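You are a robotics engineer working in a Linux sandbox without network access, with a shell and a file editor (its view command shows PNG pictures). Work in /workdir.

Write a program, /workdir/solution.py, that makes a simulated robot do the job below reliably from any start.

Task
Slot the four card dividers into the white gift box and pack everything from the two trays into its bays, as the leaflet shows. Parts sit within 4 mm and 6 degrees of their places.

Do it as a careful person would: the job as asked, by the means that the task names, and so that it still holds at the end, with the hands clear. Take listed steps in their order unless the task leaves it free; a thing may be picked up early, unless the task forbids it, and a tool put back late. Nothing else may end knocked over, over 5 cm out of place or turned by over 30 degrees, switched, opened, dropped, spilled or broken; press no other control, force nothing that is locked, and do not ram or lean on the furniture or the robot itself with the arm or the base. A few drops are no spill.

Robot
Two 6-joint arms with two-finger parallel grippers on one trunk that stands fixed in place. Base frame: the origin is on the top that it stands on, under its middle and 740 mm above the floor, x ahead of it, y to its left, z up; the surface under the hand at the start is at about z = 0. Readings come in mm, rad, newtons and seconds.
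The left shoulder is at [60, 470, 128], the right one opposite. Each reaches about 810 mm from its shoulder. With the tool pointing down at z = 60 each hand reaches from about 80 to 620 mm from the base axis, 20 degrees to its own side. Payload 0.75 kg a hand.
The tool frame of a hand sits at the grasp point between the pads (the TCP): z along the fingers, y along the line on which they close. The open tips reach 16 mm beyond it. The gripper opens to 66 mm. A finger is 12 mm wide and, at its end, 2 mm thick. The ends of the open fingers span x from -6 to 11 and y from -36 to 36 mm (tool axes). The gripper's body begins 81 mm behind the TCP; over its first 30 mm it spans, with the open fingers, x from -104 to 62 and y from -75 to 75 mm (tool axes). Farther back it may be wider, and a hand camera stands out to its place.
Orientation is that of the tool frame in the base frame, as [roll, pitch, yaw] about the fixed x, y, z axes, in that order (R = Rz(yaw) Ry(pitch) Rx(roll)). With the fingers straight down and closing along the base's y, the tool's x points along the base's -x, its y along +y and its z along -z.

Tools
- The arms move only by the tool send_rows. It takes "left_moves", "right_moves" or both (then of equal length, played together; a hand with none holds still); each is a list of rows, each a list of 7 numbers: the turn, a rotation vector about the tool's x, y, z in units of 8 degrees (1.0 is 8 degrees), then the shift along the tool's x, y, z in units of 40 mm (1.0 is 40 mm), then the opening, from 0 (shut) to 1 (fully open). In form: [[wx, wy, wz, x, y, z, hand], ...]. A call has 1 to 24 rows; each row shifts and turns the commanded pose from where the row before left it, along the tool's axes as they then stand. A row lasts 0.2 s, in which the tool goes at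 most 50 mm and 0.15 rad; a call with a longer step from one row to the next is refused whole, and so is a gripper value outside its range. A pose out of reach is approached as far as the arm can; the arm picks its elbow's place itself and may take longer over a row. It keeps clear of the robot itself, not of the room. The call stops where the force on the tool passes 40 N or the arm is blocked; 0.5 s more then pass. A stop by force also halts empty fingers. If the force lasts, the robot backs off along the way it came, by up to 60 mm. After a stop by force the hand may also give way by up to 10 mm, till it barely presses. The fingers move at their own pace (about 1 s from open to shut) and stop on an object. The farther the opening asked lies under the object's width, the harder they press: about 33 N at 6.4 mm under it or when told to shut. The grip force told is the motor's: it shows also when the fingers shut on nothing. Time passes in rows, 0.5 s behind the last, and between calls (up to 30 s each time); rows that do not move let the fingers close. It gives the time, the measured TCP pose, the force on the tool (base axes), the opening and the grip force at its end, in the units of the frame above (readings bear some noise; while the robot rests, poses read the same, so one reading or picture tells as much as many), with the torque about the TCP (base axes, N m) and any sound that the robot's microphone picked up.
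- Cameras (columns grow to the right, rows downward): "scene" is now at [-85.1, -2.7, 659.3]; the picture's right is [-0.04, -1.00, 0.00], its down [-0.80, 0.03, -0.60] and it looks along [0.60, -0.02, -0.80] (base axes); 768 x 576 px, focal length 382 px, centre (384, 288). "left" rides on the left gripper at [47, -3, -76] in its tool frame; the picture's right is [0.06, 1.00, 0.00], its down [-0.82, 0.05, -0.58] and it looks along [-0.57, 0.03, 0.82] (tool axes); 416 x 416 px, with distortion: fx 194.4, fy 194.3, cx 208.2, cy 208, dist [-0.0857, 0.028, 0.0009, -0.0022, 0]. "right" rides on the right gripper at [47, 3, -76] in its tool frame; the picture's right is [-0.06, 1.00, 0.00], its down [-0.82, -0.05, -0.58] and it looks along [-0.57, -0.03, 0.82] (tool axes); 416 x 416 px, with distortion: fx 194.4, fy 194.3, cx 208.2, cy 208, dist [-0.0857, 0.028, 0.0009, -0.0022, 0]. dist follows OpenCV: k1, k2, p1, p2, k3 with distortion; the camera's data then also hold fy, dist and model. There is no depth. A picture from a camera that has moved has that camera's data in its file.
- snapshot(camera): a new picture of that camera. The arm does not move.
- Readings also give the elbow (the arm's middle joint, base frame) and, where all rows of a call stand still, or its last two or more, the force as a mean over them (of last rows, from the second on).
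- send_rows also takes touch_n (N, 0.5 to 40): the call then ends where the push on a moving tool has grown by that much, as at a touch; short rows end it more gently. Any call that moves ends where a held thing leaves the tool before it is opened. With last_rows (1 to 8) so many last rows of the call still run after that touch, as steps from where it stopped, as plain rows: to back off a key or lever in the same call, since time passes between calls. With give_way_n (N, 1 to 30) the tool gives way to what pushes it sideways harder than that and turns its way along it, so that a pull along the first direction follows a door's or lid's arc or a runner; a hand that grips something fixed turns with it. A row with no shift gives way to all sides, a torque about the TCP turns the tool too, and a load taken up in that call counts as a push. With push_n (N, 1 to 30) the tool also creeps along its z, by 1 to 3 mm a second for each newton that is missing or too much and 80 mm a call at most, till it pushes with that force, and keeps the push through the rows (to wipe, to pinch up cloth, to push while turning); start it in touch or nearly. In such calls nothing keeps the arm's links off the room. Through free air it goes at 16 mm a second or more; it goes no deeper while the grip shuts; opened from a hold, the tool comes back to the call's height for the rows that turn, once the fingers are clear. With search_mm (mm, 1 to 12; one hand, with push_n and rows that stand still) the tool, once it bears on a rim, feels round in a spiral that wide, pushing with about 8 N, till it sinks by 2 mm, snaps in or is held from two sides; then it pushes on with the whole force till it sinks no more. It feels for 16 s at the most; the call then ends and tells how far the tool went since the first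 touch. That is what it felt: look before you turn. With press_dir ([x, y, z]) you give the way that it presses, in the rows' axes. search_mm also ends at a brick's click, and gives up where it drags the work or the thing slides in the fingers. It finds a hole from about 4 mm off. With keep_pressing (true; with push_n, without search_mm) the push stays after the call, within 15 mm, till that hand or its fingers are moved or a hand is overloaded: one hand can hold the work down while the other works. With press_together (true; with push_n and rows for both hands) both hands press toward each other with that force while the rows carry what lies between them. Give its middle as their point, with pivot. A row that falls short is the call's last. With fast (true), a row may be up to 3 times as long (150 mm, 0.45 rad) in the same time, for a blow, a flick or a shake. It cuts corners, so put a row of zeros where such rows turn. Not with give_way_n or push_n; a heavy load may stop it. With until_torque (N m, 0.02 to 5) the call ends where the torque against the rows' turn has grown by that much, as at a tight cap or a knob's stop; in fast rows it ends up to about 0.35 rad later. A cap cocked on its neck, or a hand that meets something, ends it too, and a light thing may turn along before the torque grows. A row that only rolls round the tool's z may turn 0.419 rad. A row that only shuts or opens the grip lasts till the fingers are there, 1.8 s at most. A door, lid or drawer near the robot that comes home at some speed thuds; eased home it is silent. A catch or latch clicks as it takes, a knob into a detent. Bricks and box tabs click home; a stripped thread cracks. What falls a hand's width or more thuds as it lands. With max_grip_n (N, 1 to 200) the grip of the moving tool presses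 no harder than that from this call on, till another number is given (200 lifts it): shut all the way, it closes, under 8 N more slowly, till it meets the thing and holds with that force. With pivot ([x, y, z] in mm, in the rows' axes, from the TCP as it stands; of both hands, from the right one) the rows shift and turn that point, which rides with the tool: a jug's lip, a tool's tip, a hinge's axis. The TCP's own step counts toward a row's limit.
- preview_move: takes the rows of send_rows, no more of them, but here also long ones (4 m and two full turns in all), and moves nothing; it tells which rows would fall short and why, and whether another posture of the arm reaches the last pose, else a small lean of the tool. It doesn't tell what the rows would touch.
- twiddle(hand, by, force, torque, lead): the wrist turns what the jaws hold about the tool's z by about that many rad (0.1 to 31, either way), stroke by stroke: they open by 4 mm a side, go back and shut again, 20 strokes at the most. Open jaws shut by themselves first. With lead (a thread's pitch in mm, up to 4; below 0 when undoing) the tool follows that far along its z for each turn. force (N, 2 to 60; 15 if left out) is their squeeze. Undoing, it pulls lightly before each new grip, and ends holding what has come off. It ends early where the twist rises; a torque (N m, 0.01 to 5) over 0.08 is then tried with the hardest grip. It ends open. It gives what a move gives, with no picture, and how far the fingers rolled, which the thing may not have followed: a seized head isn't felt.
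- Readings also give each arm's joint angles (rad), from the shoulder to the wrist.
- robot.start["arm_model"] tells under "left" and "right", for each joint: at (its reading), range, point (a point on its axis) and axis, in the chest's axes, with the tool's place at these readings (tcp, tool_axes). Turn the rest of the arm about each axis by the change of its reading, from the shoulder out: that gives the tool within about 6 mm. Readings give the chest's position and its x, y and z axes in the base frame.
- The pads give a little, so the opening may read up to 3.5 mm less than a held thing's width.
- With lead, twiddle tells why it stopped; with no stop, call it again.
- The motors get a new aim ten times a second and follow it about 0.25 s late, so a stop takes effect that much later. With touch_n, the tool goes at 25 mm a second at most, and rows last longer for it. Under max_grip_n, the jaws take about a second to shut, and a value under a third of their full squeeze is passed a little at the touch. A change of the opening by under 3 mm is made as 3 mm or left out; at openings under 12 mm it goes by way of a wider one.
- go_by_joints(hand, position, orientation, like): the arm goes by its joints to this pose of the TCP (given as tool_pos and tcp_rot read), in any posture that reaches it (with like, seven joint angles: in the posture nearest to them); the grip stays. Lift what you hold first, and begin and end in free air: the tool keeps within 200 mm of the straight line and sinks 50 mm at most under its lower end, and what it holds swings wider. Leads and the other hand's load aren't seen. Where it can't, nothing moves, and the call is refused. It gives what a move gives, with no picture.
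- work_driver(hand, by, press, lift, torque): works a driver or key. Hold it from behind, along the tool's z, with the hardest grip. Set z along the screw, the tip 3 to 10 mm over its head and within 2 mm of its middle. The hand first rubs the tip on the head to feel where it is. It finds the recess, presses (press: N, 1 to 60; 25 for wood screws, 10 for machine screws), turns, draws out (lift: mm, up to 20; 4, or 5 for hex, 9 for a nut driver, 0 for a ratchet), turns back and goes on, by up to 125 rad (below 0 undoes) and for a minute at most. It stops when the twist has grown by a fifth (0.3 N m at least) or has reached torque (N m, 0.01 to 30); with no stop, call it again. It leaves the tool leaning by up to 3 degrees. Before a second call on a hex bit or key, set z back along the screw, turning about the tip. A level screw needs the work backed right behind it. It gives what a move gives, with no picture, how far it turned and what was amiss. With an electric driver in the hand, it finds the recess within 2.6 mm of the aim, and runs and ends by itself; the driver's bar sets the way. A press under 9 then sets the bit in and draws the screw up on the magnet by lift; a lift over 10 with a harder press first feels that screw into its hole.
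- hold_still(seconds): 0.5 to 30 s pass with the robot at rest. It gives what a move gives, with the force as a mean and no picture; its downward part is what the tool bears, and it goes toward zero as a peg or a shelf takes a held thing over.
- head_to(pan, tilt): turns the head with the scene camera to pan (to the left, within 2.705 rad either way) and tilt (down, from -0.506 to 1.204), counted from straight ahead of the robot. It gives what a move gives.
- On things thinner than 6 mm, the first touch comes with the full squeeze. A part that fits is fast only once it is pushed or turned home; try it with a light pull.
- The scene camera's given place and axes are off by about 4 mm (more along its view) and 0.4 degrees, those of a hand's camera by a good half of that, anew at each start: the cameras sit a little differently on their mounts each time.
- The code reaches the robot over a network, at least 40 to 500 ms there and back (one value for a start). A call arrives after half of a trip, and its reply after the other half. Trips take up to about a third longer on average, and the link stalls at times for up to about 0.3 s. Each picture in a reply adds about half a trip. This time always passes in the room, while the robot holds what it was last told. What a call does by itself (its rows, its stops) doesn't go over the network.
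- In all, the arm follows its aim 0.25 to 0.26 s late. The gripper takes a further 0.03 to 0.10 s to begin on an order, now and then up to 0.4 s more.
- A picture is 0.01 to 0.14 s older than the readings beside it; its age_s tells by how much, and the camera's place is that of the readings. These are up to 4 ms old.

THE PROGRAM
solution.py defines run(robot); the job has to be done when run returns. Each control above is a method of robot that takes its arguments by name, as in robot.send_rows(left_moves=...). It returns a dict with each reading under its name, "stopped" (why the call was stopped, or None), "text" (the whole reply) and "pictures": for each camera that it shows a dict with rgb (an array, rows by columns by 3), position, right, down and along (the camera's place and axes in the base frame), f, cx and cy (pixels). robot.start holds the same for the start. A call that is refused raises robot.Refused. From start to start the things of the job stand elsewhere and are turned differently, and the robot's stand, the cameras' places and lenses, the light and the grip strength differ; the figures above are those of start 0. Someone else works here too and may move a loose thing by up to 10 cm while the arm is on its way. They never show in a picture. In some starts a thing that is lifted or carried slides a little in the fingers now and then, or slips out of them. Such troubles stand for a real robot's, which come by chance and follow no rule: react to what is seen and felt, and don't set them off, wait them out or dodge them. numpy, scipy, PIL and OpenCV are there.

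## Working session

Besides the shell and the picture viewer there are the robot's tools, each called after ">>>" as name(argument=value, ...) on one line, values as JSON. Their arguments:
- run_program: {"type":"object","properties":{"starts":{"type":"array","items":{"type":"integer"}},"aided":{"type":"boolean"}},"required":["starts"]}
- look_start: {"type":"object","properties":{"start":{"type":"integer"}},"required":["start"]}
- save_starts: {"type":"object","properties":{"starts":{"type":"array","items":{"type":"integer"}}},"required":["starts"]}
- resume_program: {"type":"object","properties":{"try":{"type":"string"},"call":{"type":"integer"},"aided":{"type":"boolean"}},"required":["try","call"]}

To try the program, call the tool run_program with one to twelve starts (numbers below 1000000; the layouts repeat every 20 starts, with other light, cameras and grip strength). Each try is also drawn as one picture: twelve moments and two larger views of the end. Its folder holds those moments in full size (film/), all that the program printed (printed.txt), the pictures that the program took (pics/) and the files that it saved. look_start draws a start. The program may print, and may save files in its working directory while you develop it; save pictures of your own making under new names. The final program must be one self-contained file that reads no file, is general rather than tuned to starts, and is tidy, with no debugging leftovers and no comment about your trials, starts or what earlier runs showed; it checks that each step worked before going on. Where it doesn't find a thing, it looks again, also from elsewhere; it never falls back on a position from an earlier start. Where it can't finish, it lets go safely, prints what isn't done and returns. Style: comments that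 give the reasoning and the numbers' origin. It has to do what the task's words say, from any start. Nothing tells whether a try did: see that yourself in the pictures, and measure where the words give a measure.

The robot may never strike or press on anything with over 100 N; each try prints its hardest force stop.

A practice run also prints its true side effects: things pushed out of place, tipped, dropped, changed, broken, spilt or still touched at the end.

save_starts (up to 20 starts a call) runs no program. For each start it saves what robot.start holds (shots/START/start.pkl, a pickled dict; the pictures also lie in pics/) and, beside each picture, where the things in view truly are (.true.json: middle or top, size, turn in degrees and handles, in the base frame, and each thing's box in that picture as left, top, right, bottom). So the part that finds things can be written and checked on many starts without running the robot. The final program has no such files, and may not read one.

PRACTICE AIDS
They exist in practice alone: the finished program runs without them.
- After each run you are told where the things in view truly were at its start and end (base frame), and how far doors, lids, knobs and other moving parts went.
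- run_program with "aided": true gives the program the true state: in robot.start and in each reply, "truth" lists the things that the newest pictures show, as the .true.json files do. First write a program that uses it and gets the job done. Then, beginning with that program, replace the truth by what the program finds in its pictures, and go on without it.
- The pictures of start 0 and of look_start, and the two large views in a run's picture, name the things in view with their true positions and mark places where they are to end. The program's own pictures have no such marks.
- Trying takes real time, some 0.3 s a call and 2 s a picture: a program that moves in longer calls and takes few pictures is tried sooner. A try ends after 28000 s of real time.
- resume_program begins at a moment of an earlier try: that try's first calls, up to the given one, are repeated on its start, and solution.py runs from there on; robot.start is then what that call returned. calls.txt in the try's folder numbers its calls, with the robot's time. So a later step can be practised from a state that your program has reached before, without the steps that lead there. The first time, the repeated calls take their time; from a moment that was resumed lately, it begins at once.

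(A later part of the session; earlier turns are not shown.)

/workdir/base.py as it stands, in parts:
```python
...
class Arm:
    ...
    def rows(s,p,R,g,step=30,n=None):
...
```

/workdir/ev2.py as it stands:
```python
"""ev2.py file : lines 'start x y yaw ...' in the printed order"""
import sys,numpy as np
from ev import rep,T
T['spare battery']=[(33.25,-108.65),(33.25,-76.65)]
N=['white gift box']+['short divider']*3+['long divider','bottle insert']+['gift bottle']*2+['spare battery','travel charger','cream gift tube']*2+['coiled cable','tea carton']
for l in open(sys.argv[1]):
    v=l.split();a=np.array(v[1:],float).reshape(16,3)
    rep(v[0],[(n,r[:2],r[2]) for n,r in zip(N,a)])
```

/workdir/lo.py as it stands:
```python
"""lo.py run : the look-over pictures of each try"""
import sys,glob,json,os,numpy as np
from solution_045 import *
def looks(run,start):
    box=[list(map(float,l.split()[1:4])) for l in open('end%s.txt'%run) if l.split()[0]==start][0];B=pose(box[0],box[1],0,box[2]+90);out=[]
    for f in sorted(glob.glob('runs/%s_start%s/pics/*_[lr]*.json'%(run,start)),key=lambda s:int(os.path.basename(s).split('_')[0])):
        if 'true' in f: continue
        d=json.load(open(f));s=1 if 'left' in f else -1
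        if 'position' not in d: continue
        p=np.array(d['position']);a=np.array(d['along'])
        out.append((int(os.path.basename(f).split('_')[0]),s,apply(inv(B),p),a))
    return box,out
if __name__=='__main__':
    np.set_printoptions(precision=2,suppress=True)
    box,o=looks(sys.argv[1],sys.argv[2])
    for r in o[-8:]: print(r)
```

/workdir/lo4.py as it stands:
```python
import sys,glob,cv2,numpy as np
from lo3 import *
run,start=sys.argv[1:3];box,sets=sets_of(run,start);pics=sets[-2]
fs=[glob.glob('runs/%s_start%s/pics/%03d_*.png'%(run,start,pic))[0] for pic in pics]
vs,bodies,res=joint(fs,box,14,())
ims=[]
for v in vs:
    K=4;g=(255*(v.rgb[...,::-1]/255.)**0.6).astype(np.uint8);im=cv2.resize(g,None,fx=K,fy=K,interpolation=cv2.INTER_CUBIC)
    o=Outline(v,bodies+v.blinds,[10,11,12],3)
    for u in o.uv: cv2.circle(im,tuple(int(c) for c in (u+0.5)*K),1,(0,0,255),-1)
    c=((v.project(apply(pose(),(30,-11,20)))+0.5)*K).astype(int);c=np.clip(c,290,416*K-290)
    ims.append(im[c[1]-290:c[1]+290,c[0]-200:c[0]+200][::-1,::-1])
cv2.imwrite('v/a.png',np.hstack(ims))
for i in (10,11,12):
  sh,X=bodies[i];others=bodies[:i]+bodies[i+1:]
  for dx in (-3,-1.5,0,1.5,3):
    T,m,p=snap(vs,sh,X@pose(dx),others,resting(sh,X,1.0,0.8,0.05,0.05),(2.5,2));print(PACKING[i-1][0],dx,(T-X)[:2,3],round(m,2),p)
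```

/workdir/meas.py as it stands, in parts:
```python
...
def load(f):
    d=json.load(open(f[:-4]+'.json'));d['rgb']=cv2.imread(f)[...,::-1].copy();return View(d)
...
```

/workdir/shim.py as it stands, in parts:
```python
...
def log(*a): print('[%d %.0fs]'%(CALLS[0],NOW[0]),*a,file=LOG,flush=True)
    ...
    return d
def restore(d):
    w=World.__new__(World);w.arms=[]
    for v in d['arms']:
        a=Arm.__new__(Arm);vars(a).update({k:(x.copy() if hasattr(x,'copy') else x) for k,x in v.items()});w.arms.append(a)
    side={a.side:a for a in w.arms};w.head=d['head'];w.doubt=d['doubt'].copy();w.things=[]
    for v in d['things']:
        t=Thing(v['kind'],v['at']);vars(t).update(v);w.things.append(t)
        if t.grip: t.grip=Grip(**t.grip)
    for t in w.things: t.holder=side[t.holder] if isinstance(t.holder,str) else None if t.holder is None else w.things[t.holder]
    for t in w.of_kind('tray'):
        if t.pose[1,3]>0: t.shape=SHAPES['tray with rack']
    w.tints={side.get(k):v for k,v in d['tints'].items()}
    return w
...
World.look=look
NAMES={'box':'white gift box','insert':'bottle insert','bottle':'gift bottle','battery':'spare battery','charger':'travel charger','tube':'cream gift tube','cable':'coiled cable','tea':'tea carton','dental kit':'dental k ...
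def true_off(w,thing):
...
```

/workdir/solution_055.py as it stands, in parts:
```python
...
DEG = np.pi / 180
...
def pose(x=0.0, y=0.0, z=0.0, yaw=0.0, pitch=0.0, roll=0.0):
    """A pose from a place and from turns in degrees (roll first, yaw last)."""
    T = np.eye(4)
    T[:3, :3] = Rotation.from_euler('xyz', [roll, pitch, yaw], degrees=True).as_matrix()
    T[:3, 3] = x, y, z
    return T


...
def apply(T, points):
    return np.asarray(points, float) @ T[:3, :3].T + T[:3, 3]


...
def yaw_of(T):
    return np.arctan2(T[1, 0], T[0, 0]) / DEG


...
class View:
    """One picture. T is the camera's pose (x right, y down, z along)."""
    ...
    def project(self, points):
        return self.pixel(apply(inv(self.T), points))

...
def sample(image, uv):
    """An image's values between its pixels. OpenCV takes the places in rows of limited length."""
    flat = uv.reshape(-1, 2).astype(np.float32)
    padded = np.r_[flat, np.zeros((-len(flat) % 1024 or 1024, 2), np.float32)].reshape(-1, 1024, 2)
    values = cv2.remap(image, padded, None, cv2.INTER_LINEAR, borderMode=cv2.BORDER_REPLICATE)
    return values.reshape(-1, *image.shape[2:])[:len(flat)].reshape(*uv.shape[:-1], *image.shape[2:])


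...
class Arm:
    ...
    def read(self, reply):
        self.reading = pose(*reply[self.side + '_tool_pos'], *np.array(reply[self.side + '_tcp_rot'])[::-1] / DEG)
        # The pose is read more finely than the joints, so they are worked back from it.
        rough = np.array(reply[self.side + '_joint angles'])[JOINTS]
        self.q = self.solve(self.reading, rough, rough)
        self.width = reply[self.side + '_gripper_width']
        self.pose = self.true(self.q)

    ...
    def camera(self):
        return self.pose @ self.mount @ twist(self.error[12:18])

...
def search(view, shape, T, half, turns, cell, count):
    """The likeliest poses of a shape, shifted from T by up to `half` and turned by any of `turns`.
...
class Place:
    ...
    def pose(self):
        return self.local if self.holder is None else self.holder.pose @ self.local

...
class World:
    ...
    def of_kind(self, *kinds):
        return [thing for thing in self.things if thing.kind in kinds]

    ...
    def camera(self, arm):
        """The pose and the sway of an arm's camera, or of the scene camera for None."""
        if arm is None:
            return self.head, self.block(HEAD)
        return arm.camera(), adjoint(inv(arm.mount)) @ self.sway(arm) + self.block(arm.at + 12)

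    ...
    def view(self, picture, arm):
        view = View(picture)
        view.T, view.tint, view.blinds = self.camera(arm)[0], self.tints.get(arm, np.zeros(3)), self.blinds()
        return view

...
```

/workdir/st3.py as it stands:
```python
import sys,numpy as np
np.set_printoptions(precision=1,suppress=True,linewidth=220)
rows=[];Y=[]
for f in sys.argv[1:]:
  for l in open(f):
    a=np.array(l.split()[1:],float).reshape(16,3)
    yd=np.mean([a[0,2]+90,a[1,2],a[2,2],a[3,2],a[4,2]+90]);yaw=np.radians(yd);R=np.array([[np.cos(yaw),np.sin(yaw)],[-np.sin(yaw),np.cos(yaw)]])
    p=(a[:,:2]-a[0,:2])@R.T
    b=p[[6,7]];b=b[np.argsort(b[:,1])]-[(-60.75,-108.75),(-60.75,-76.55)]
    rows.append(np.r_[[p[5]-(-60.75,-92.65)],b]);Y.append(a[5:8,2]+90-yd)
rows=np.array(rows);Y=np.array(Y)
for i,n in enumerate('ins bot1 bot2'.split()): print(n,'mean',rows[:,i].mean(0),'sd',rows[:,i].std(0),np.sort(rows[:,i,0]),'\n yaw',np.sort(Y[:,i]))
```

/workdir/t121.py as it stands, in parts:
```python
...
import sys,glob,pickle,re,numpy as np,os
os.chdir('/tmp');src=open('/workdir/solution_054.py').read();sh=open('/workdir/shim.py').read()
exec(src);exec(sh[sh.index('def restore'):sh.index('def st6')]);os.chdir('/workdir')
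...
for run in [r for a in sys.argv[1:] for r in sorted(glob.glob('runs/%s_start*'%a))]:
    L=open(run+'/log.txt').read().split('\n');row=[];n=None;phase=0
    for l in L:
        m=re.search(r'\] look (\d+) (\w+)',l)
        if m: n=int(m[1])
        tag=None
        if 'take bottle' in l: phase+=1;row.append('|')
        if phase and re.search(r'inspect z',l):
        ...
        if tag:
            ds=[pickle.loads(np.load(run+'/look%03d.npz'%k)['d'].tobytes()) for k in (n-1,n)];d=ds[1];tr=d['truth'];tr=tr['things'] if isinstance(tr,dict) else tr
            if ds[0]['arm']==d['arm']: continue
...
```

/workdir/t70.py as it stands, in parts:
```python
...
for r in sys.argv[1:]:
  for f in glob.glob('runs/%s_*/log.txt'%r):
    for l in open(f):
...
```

```bash
cd /workdir; export OMP_NUM_THREADS=1 OPENBLAS_NUM_THREADS=1
cat > end055.txt <<'E'
100 371 -17 -77 353 62 13 363 17 13 383 -72 13 344 -23 -77 330 -121 -79 333 -136 -77 327 -106 -77 420 -85 -77 289 71 -79 379 92 -76 427 -115 -77 298 25 -77 389 46 -77 310 -20 -77 317 -63 -78
101 339 -45 -91 341 37 -1 340 -11 -1 338 -101 -1 312 -44 -91 276 -135 -90 276 -151 -92 276 -118 -91 371 -122 -91 281 62 -91 373 59 -91 371 -153 -91 280 15 -91 373 14 -91 279 -32 -91 278 -75 -91
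102 320 -45 -89 319 36 1 320 -11 1 321 -102 0 293 -46 -89 261 -138 -90 261 -154 -84 262 -123 -89 354 -121 -90 259 59 -88 352 60 -89 355 -153 -89 259 12 -89 352 14 -90 260 -36 -89 260 -76 -90
103 336 -69 -95 343 12 -5 339 -34 -5 331 -125 -6 308 -66 -95 267 -155 -96 265 -170 -99 269 -139 -101 361 -148 -95 285 40 -94 376 32 -96 358 -179 -95 279 -7 -95 373 -13 -95 276 -52 -92 272 -94 -96
104 355 -45 -94 361 37 -4 357 -10 -4 351 -101 -4 327 -43 -94 287 -133 -94 286 -149 -94 288 -118 -94 383 -124 -94 301 63 -94 394 58 -93 381 -154 -94 298 18 -94 390 12 -97 295 -31 -94 291 -71 -94
105 332 -36 -89 331 45 1 332 -2 1 333 -93 0 305 -36 -89 271 -129 -90 272 -145 -90 271 -113 -90 366 -112 -89 272 67 -89 363 69 -89 366 -145 -90 271 20 -89 364 23 -89 272 -27 -89 271 -71 -90
106 323 -39 -94 328 42 -4 325 -5 -4 320 -96 -4 295 -37 -94 257 -128 -96 255 -144 -94 259 -111 -93 352 -118 -94 270 69 -93 361 65 -93 350 -148 -93 266 23 -94 359 17 -93 264 -26 -94 260 -69 -94
107 339 -37 -85 332 44 5 336 -3 5 344 -93 5 311 -39 -85 286 -134 -87 286 -150 -85 285 -118 -85 381 -142 -85 271 62 -83 361 71 -85 378 -110 -85 274 15 -85 365 24 -88 279 -32 -85 280 -73 -86
108 317 -38 -90 318 44 0 317 -3 0 316 -95 -1 289 -37 -90 257 -129 -91 257 -145 -84 258 -114 -91 350 -114 -90 255 67 -90 349 68 -90 350 -146 -91 257 19 -90 349 20 -90 257 -27 -90 257 -68 -90
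109 334 -38 -90 334 42 0 334 -4 0 334 -95 0 306 -38 -90 272 -130 -91 272 -146 -90 272 -115 -90 368 -114 -90 275 67 -88 365 67 -88 368 -147 -90 273 19 -90 366 20 -90 274 -28 -90 273 -68 -90
E
python3 ev2.py end055.txt; python3 st3.py end055.txt; for s in 100 101 102 103 104 105 106 107 108 109; do echo $s $(cat runs/055_start$s/printed.txt) $(ls runs/055_start$s/pics/*_scene.png | wc -l): $(ls runs/055_start$s/pics/*_scene.png | xargs -n1 basename | cut -d_ -f1 | sort -n | tail -n +4 | tr '\n' ' '); done
(python3 lo3.py 055 100 101 102 103 104 > m1.txt 2>&1 & python3 lo3.py 055 105 106 107 108 109 > m2.txt 2>&1; wait); cat m1.txt m2.txt | sed -E 's/box( [0-9.]+){4}//'
```

```text
100 worst 3.3 ins(-2.6,0.5) bot(-3.0,1.3)! bot(-2.1,-0.3) tube(-1.5,-0.5) tea(-2.2,-0.2)
101 worst 2.6 ins(-0.7,1.6) bot(-0.4,1.7) bot(-1.0,2.5) tube(-0.3,1.8) cab(0.5,2.0)
102 worst 2.4 bot(1.6,-0.6) tea(0.3,2.4)
103 worst 2.6 bot(-0.9,1.8 -4°) bat(-1.5,1.1) chg(-1.6,-1.2) tube(-2.5,-0.7) tube(-1.4,1.3) cab(-0.5,1.6 3°) tea(-0.8,1.9)
104 worst 2.8 bat(0.3,1.7) tube(-1.5,0.6) tube(-2.3,1.5 -3°) tea(-1.3,2.1)
105 worst 2.5 ins(-1.6,0.6) chg(2.3,-1.0) tea(-0.8,-1.6)
106 worst 3.0 bot(1.9,0.3) bat(1.3,1.8) tube(-2.6,1.5) cab(1.0,-1.1) tea(-0.0,-1.8)
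107 worst 2.2 bot(-1.9,0.8) chg(1.6,-0.4) tube(-1.9,0.8) tube(-2.0,0.7 -3°) tea(-1.2,1.8)
108 worst 2.5 ins(1.0,1.5) bot(1.0,1.6 6°) bot(1.9,0.4) chg(-1.5,-0.1) tube(-1.5,1.2) tea(0.8,2.4)
109 worst 2.5 chg(1.8,0.1) tube(-2.2,0.1) tea(-0.2,2.5)
ins mean [-0.5  0.6] sd [1.1 0.6] [-2.6 -1.5 -1.2 -0.9 -0.7 -0.5 -0.2  0.5  1.1  1.1] 
 yaw [-2.  -2.  -2.  -1.  -0.8 -0.8 -0.8 -0.8  0.   1. ]
bot1 mean [-0.7  0.8] sd [1.1 0.7] [-3.  -1.9 -1.2 -0.8 -0.8 -0.8 -0.4  0.2  0.2  1.1] 
 yaw [-3.8 -1.  -0.8  0.   0.   0.   0.   0.   5.2  6.2]
bot2 mean [-0.1  0.3] sd [1.4 0.9] [-2.1 -1.3 -1.2 -1.  -1.  -0.1  0.4  1.7  1.9  2. ] 
 yaw [-5.8 -0.8 -0.8  0.   0.   0.   0.   0.   0.2  1. ]
100 33: 045 116 204 286 351 436 465 485 493 499 507 557 599 646 690 720 780 824 949 1019 1047 1092 1173 1217 1259 1287 1349 1375 1426 1486
101 41: 045 132 208 274 344 419 448 495 544 587 630 659 725 797 874 915 943 989 1043 1084 1125 1152 1172 1180 1198 1206 1237 1256 1271 1298 1328 1363 1411 1430 1438 1466 1516 1574
102 35: 045 125 193 256 325 412 440 485 526 570 612 645 705 790 890 959 1002 1046 1099 1138 1182 1211 1230 1238 1266 1296 1327 1355 1401 1428 1471 1528
103 30: 045 134 200 284 352 427 496 539 582 626 656 715 801 873 926 955 961 969 1014 1072 1112 1153 1181 1224 1252 1299 1367
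104 30: 045 115 217 267 339 425 497 526 570 678 725 772 800 859 934 1059 1130 1158 1202 1252 1299 1338 1367 1411 1442 1485 1548
105 31: 045 112 180 242 315 387 418 424 432 475 528 582 624 652 714 791 949 1047 1074 1117 1193 1232 1272 1300 1346 1374 1417 1473
106 29: 045 120 191 253 322 393 422 473 515 559 605 633 694 764 869 914 941 992 1070 1115 1156 1184 1227 1254 1299 1367
107 39: 044 122 189 256 319 384 412 457 525 539 547 588 629 659 718 765 892 934 963 1008 1061 1101 1140 1159 1167 1195 1225 1258 1299 1305 1313 1342 1372 1407 1451 1517
108 29: 045 127 199 274 341 410 439 481 526 569 614 644 708 778 930 973 1001 1046 1100 1139 1184 1213 1262 1291 1333 1390
109 29: 045 112 182 244 312 396 423 465 507 549 591 619 681 729 827 877 906 952 1005 1045 1084 1111 1155 1182 1229 1285
100 1164  dental [-0.6  0.9] -0.1° 0.65/328 | cotton [-0.4 -1. ] -0.1° 0.74/360 | comb [-0.1  0.7] 0.1° 0.67/383
100 1544  towel [0.5 2.6] 0.0° 0.82/557 | towel [-0.6 -0.8] -0.2° 0.83/549
101 1033  dental [0.5 0.6] -0.0° 0.79/317 | cotton [ 0.8 -0.2] 0.2° 0.86/342 | comb [0.4 0.3] -0.2° 0.70/366
101 1641  towel [0.9 0.3] 0.2° 0.82/521 | towel [ 1.7 -0. ] -0.1° 0.89/472
102 1089  dental [0.7 0.3] -0.1° 0.79/311 | cotton [0.6 0.2] 0.2° 0.76/340 | comb [0.3 0.6] 0.2° 0.75/366
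102 1587  towel [-0.8  0.6] 0.1° 0.84/583 | towel [ 0.2 -0.3] 0.0° 0.85/507
103 1062  dental [1. 1.] 0.1° 0.77/315 | cotton [-1.8 -0.7] 0.2° 0.80/304 | comb [-0.  -0.3] 0.0° 0.69/343
103 1437  towel [1.6 0.1] 0.0° 0.82/480 | towel [ 0.3 -0.4] -0.5° 0.81/476
Traceback (most recent call last):
  File "/workdir/lo3.py", line 42, in <module>
    for (pics,n,kinds) in ((sets[-2],14,CARTONS),(sets[-1],20,('towel',))):
                            ~~~~^^^^
IndexError: list index out of range
105 1184  dental [-0.4 -0.6] -2.2° 0.79/362 | cotton [0.5 0.6] 0.0° 0.84/363 | comb [ 0.7 -0.8] 0.3° 0.76/378
105 1539  towel [0.3 1.6] 0.1° 0.83/532 | towel [0.2 1.1] -0.1° 0.87/552
106 1061  dental [1.  0.5] 0.1° 0.83/310 | cotton [ 0.7 -1.5] 0.2° 0.88/273 | comb [0.4 1.2] 0.0° 0.74/363
106 1433  towel [1.6 0.4] -0.0° 0.79/581 | towel [ 0.8 -1.1] -0.3° 0.81/531
107 1051  dental [0.7 0.7] -0.4° 0.63/323 | cotton [ 0.4 -1.1] 0.3° 0.79/366 | comb [0.1 0. ] -0.1° 0.66/390
107 1573  towel [-0.4  0.1] -0.1° 0.72/597 | towel [-0.3 -0.5] -0.2° 0.81/502
108 1090  dental [-0.1  1.3] -0.3° 0.75/322 | cotton [-7.9 -1.2] 0.5° 0.61/330 | comb [ 0.3 -0.4] 0.3° 0.68/377
108 1450  towel [-0.  0.] 0.2° 0.76/581 | towel [ 0.2 -1.1] 0.2° 0.82/534
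109 995  dental [0.8 1.5] 0.1° 0.74/315 | cotton [ 0.3 -1.4] 0.5° 0.83/311 | comb [ 1.  -0.2] -0.5° 0.64/367
109 1347  towel [0.6 0.8] 0.1° 0.85/537 | towel [0.8 0.2] -0.1° 0.87/520
```

```bash
cd /workdir; export OMP_NUM_THREADS=1 OPENBLAS_NUM_THREADS=1; rm -f v/a.png v/b.png; cat > sc.py <<'E'
"""sc.py run start:pic,pic ... : crops of scene pictures"""
import cv2,numpy as np,json,sys
ims=[]
for a in sys.argv[2:]:
    s,ps=a.split(':')
    for p in ps.split(','):
        f='runs/%s_start%s/pics/%03d_scene'%(sys.argv[1],s,int(p));d=json.load(open(f+'.json'));q=np.array([290,-20,0])-d['position']
        u,v=(int(c+d['f']*np.dot(q,d[k])/np.dot(q,d['along'])) for c,k in ((d['cx'],'right'),(d['cy'],'down')))
        im=cv2.copyMakeBorder(cv2.imread(f+'.png'),100,100,100,100,0)[v+10:v+210,u-150:u+350].copy();cv2.putText(im,'%s/%s'%(s,p),(5,20),0,0.7,(255,255,0),2);ims.append(cv2.resize(im,None,fx=0.8,fy=0.8,interpolation=cv2.INTER_AREA))
while len(ims)%4: ims.append(ims[0]*0)
cv2.imwrite('v/a.png',np.vstack([np.hstack(ims[i:i+4]) for i in range(0,len(ims),4)]))
E
python3 lo4.py 055 108 | grep cotton; python3 - <<'E'
from lo3 import *
box,o=looks('055','104');print([(r[0],r[1],r[2]) for r in o if 1235<r[0]<1253 or r[0]>o[-1][0]-9])
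E
python3 sc.py 055 100:485,499 101:1172,1198,1237,1256,1271,1298,1328,1430 102:1230,1266 103:961 104:217,267 105:418 107:525,539,1159,1305
```

```text
cotton buds -3 [-3.1 -1. ] 0.6 306
cotton buds -1.5 [-2.2 -1. ] 0.62 332
cotton buds 0 [-0.4 -1. ] 0.58 344
cotton buds 1.5 [-0.2 -0.9] 0.58 345
cotton buds 3 [ 3.2 -0.9] 0.53 338
[(1239, 1, array([-239.9,   56.8,  160.3])), (1240, -1, array([-97.3, -15.2, 197.1])), (1243, 1, array([-54.3,  64.7, 249. ])), (1245, 1, array([-132.8,   15.7,  251.3])), (1248, -1, array([-38.8, -51.3, 248.9])), (1250, -1, array([-131.9,  -21.6,  252.2])), (1606, 1, array([-54.4,  62.6, 250.4])), (1608, 1, array([-132.5,   14.2,  253.5])), (1611, -1, array([-36.1, -53.9, 245.9])), (1613, -1, array([-131.1,  -23.4,  248.9]))]
```

View /workdir/v/a.png

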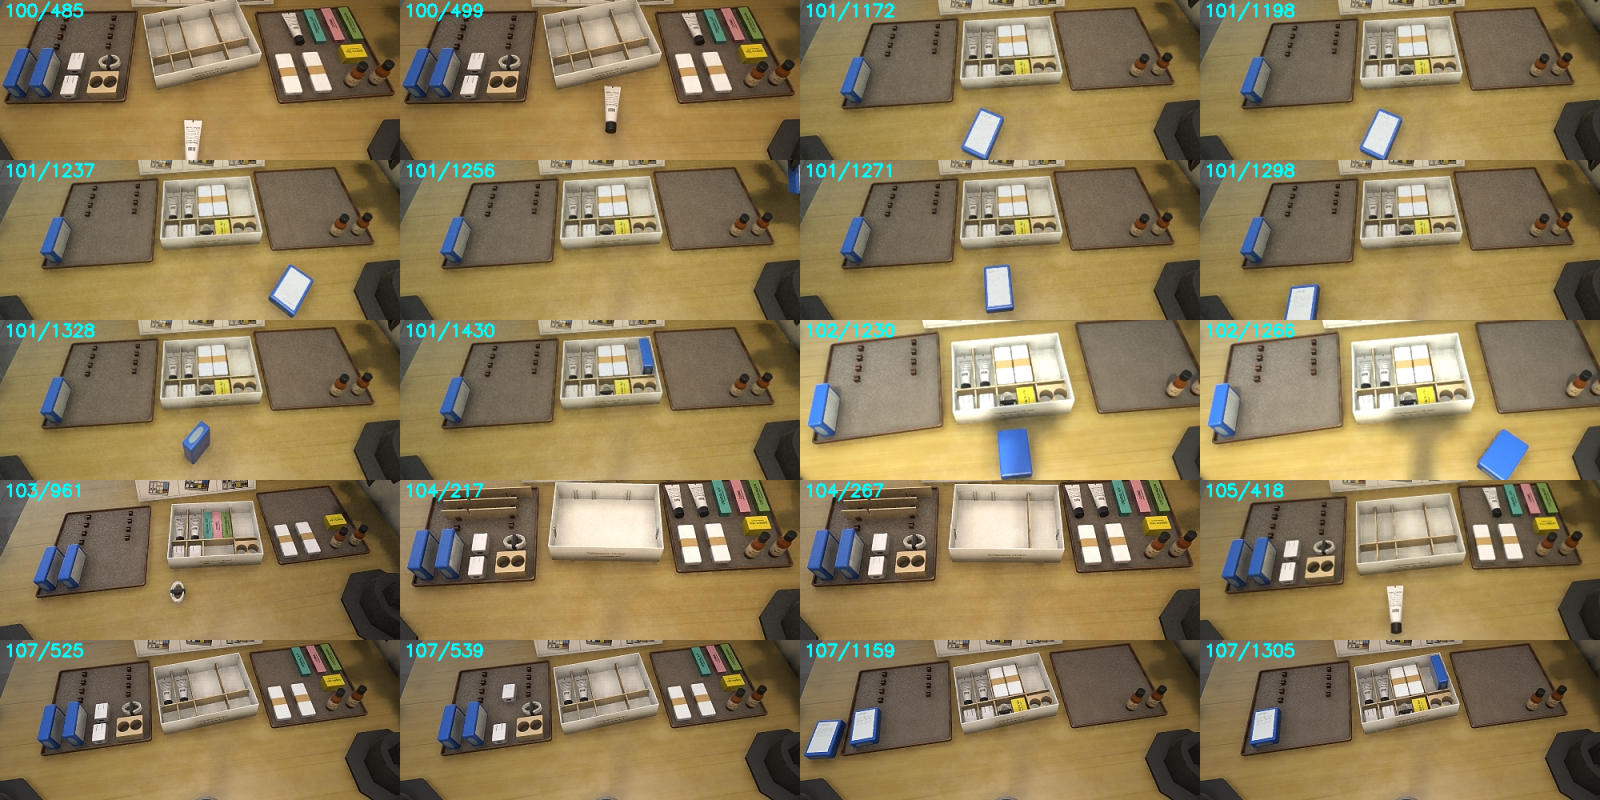

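```bash
cd /workdir; export OMP_NUM_THREADS=1 OPENBLAS_NUM_THREADS=1; rm -f v/a.png; cat > t122.py <<'E'
"""unwrapped bottle labels, from the looks of shim runs; cached in labels.pkl"""
import sys,glob,pickle,re,numpy as np,os
os.chdir('/tmp');src=open('/workdir/solution_055.py').read();sh=open('/workdir/shim.py').read()
exec(src);exec(sh[sh.index('def restore'):sh.index('def st6')]);os.chdir('/workdir')
np.set_printoptions(precision=1,suppress=True,linewidth=220);out=[]
for run in [r for a in sys.argv[2:] for r in sorted(glob.glob('runs/%s_*'%a))]:
    if not os.path.exists(run+'/log.txt'): continue
    L=open(run+'/log.txt').read().split('\n');ns=[];k=0
    for l in L:
        m=re.search(r'\] look (\d+) (\w+)',l)
        if m and m[2]!='scene': ns.append(int(m[1]))
        if 'take bottle' in l: k+=1
        if ' follow ' in l:
            if 'follow bottl' in l:
              last={}
              for n in ns:
                if not os.path.exists(run+'/look%03d.npz'%n): continue
                d=pickle.loads(np.load(run+'/look%03d.npz'%n)['d'].tobytes());last[d['arm']]=d,n
              for d,n in last.values():
                w=restore(d['after']);arm={a.side:a for a in w.arms}[d['arm']];tr=d['truth']
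                if not tr: continue
                tr=tr['things'] if isinstance(tr,dict) else tr
                bs=w.of_kind('bottle');b=min(bs,key=lambda t:min(np.linalg.norm(t.middle-a.pose[:3,3]) for a in w.arms))
                c=[t for t in tr if t['name']=='gift bottle']
                if not c: continue
                t=min(c,key=lambda t:np.linalg.norm(t['centre']-b.middle))
                out.append(dict(run=run,k=k,n=n,arm=d['arm'],pic=d['pic'],cam=w.camera(arm)[0],T=b.pose,held=b.holder in w.arms,own=b.holder is arm,spin=(t['yaw']+90-yaw_of(b.pose)+180)%360-180,tilt=t['tilt']))
            ns=[]
pickle.dump(out,open(sys.argv[1],'wb'));print(len(out))
E
python3 t122.py labels.pkl 053 050; cat > t123.py <<'E'
import pickle,sys,numpy as np,cv2,itertools
from solution_055 import *
D=pickle.load(open(sys.argv[1],'rb'));rows=[]
def unwrap(d,half=75):
    v=View(dict(d['pic'],rgb=cv2.imdecode(d['pic']['rgb'],1)));v.T=d['cam']
    a,z=np.meshgrid(np.radians(180+np.arange(-half,half,1.25)),np.arange(46,9,-0.5))
    uv=v.project(apply(d['T'],np.c_[14.2*np.cos(a).ravel(),14.2*np.sin(a).ravel(),z.ravel()])).reshape(*a.shape,2).astype(np.float32)
    im=cv2.remap(np.ascontiguousarray(v.rgb[...,::-1]),uv[...,0],uv[...,1],cv2.INTER_CUBIC).astype(float);return np.clip(im*230/np.percentile(im,98),0,255).astype(np.uint8)
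for key,g in list(itertools.groupby(D,lambda d:(d['run'],d['k'])))[::int(sys.argv[2])]:
    ims=[]
    for d in [d for d in g if d['arm']=='right'][:11]:
        im=unwrap(d);cv2.putText(im,'%d'%round(d['spin']),(2,12),0,0.45,(255,255,0),1);im[-6:,60]=(0,0,255);ims.append(im)
    while len(ims)<11: ims.append(np.zeros((74,120,3),np.uint8))
    rows.append(np.hstack(ims))
cv2.imwrite('v/a.png',np.vstack(rows))
E
python3 t123.py labels.pkl 3
```

```text
459
```

View /workdir/v/a.png

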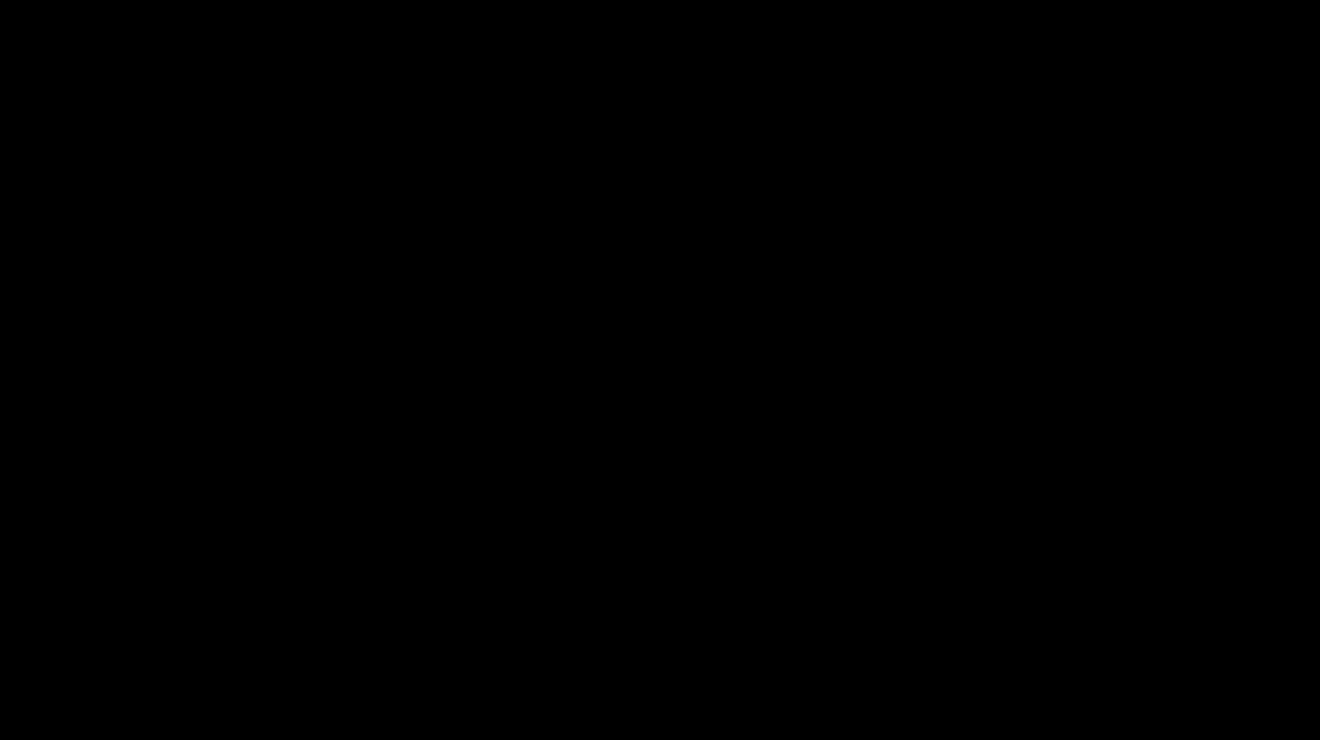

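```bash
cd /workdir; export OMP_NUM_THREADS=1 OPENBLAS_NUM_THREADS=1; rm -f v/a.png; sed -i "s/in list(itertools.groupby(D,lambda d:(d\['run'\],d\['k'\])))/in [(k,list(g)) for k,g in itertools.groupby(D,lambda d:(d['run'],d['k']))]/" t123.py; python3 t123.py labels.pkl 3; sed -n 6,50p src/b_view.py
```

```text
class View:
    """One picture. T is the camera's pose (x right, y down, z along)."""

    def __init__(self, picture):
        self.rgb = np.asarray(picture['rgb'])
        self.smooth = cv2.GaussianBlur(self.rgb.astype(np.float32), (0, 0), 0.5) + np.float32(DARK)
        self.f = np.array([picture['f'], picture.get('fy', picture['f'])], float)
        # The centre is given from the picture's corner; arrays count from the first pixel's middle.
        self.centre = np.array([picture['cx'], picture['cy']], float) - 0.5
        self.dist = np.asarray(picture.get('dist', np.zeros(5)), float)
        axes = np.array([picture['right'], picture['down'], picture['along']], float).T
        self.T = np.eye(4)
        self.T[:3, :3] = Rotation.from_matrix(axes).as_matrix()
        self.T[:3, 3] = picture['position']
        # Only the hands' cameras distort, and the gripper's body may cover their last rows.
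        self.size = np.array(self.rgb.shape[1::-1]) * (1, 0.87 if self.dist.any() else 1)

    def pixel(self, points):
        """Project points that are given in the camera's own axes."""
        depth = np.maximum(points[..., 2], 1.0)
        x, y = points[..., 0] / depth, points[..., 1] / depth
        if self.dist.any():
            # Far outside the lens's field its polynomial means nothing, so it is capped there.
            r2 = np.minimum(x * x + y * y, 3.0)
            k1, k2, p1, p2, k3 = self.dist
            gain = 1 + r2 * (k1 + r2 * (k2 + r2 * k3))
            x, y = (x * gain + 2 * p1 * x * y + p2 * (r2 + 2 * x * x),
                    y * gain + 2 * p2 * x * y + p1 * (r2 + 2 * y * y))
        return np.stack([x, y], -1) * self.f + self.centre

    def project(self, points):
        return self.pixel(apply(inv(self.T), points))

    def sees(self, uv, margin=3):
        return ((uv >= margin) & (uv <= self.size - 1 - margin)).all(-1)


def sample(image, uv):
    """An image's values between its pixels. OpenCV takes the places in rows of limited length."""
    flat = uv.reshape(-1, 2).astype(np.float32)
    padded = np.r_[flat, np.zeros((-len(flat) % 1024 or 1024, 2), np.float32)].reshape(-1, 1024, 2)
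    values = cv2.remap(image, padded, None, cv2.INTER_LINEAR, borderMode=cv2.BORDER_REPLICATE)
    return values.reshape(-1, *image.shape[2:])[:len(flat)].reshape(*uv.shape[:-1], *image.shape[2:])
```

View /workdir/v/a.png

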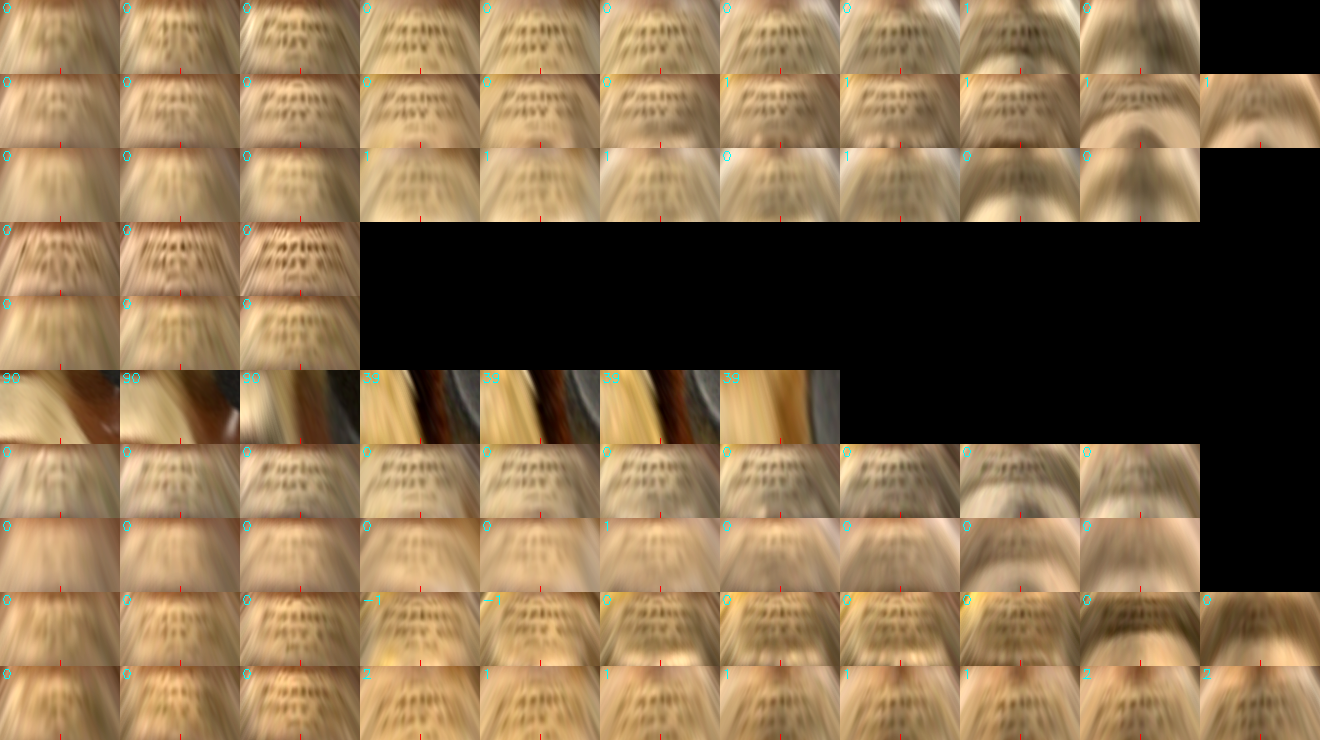

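```bash
cd /workdir; export OMP_NUM_THREADS=1 OPENBLAS_NUM_THREADS=1; cat > t124.py <<'E'
import pickle,sys,numpy as np,cv2,itertools
from solution_055 import *
np.set_printoptions(precision=1,suppress=True,linewidth=220)
D=pickle.load(open(sys.argv[1],'rb'))
G=[(k,[d for d in g if d['arm']=='right']) for k,g in itertools.groupby(D,lambda d:(d['run'],d['k']))]
for k,g in G:
    for d in g: d['v']=View(dict(d['pic'],rgb=cv2.imdecode(d['pic']['rgb'],1)));d['v'].T=d['cam']
def unrolled(view,T,half,zs,s1,s2):
    a,z=np.meshgrid(np.arange(-half-30,half+31)*DEG,np.arange(zs[0],zs[1],0.5))
    im=np.log(sample(view.smooth,view.project(apply(T,np.stack([-14.2*np.cos(a),-14.2*np.sin(a),z],-1))))).mean(2)
    return (cv2.GaussianBlur(im,(0,1),s1)-cv2.GaussianBlur(im,(0,1),s2))[:,30:-30]
def test(half,zs,s1,s2,show=False):
    rng=np.random.default_rng(0);R=[]
    for k,g in G:
        ref=[d for d in g[:3] if not d['held']]
        if len(ref)<3 or ref[-1]['tilt']>5 or abs(ref[-1]['spin'])>20: continue
        A=unrolled(ref[-1]['v'],ref[-1]['T'],half,zs,s1,s2);row=[]
        for d in g:
            if d['own'] and d['T'][2,3]>30:
              for rep in range(3):
                spin=rng.uniform(-10,10);B=unrolled(d['v'],d['T']@pose(yaw=-spin),half+15,(zs[0]-2,zs[1]+2),s1,s2)
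                s=cv2.matchTemplate(B,A,cv2.TM_CCOEFF_NORMED).max(0);e=s.argmax()-15-spin-(d['spin']-ref[-1]['spin']);R.append((e,s.max()))
              row.append('%.0f/%.2f'%R[-1])
        if show and row: print(k[0][-3:],k[1],' '.join(row))
    R=np.array(R);print(half,zs,s1,s2,'n',len(R),' '.join('>%.1f: %d%% sd %.1f bad %.1f%% |'%(t,100*(R[:,1]>t).mean(),np.sqrt((R[R[:,1]>t,0]**2).mean()),100*(abs(R[R[:,1]>t,0])>4).mean()) for t in (0,0.6,0.7,0.8)))
if __name__=='__main__':
  for half in (25,35):
    for zs in ((20,37),(17,39)):
        for s1,s2 in ((1,5),(1.5,8),(2,14)): test(half,zs,s1,s2)
E
python3 t124.py labels.pkl
```

```text
25 (20, 37) 1 5 n 303 >0.0: 100% sd 2.0 bad 4.3% | >0.6: 92% sd 1.9 bad 3.9% | >0.7: 89% sd 1.9 bad 4.0% | >0.8: 66% sd 1.5 bad 0.0% |
25 (20, 37) 1.5 8 n 303 >0.0: 100% sd 2.0 bad 4.3% | >0.6: 86% sd 1.7 bad 2.7% | >0.7: 78% sd 1.6 bad 1.7% | >0.8: 52% sd 1.4 bad 0.0% |
25 (20, 37) 2 14 n 303 >0.0: 100% sd 5.5 bad 9.6% | >0.6: 68% sd 1.5 bad 1.4% | >0.7: 54% sd 1.4 bad 0.0% | >0.8: 23% sd 1.3 bad 0.0% |
25 (17, 39) 1 5 n 303 >0.0: 100% sd 2.1 bad 5.0% | >0.6: 90% sd 1.9 bad 4.4% | >0.7: 82% sd 1.6 bad 1.6% | >0.8: 58% sd 1.4 bad 0.0% |
25 (17, 39) 1.5 8 n 303 >0.0: 100% sd 2.4 bad 5.6% | >0.6: 83% sd 1.7 bad 1.6% | >0.7: 75% sd 1.6 bad 1.8% | >0.8: 40% sd 1.4 bad 0.0% |
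25 (17, 39) 2 14 n 303 >0.0: 100% sd 5.7 bad 11.6% | >0.6: 64% sd 1.6 bad 2.1% | >0.7: 51% sd 1.4 bad 0.6% | >0.8: 19% sd 1.2 bad 0.0% |
35 (20, 37) 1 5 n 303 >0.0: 100% sd 2.0 bad 4.0% | >0.6: 92% sd 1.8 bad 3.2% | >0.7: 85% sd 1.7 bad 1.5% | >0.8: 57% sd 1.3 bad 0.0% |
35 (20, 37) 1.5 8 n 303 >0.0: 100% sd 2.0 bad 4.0% | >0.6: 82% sd 1.6 bad 1.2% | >0.7: 72% sd 1.4 bad 0.5% | >0.8: 36% sd 1.1 bad 0.0% |
35 (20, 37) 2 14 n 303 >0.0: 100% sd 5.4 bad 7.3% | >0.6: 62% sd 1.3 bad 0.0% | >0.7: 42% sd 1.1 bad 0.0% | >0.8: 15% sd 1.1 bad 0.0% |
35 (17, 39) 1 5 n 303 >0.0: 100% sd 2.0 bad 4.6% | >0.6: 90% sd 1.8 bad 2.6% | >0.7: 80% sd 1.6 bad 1.6% | >0.8: 43% sd 1.2 bad 0.0% |
35 (17, 39) 1.5 8 n 303 >0.0: 100% sd 2.0 bad 4.3% | >0.6: 81% sd 1.6 bad 1.2% | >0.7: 67% sd 1.3 bad 0.0% | >0.8: 27% sd 1.1 bad 0.0% |
35 (17, 39) 2 14 n 303 >0.0: 97% sd 5.2 bad 7.4% | >0.6: 59% sd 1.4 bad 0.6% | >0.7: 38% sd 1.1 bad 0.0% | >0.8: 10% sd 1.1 bad 0.0% |
```

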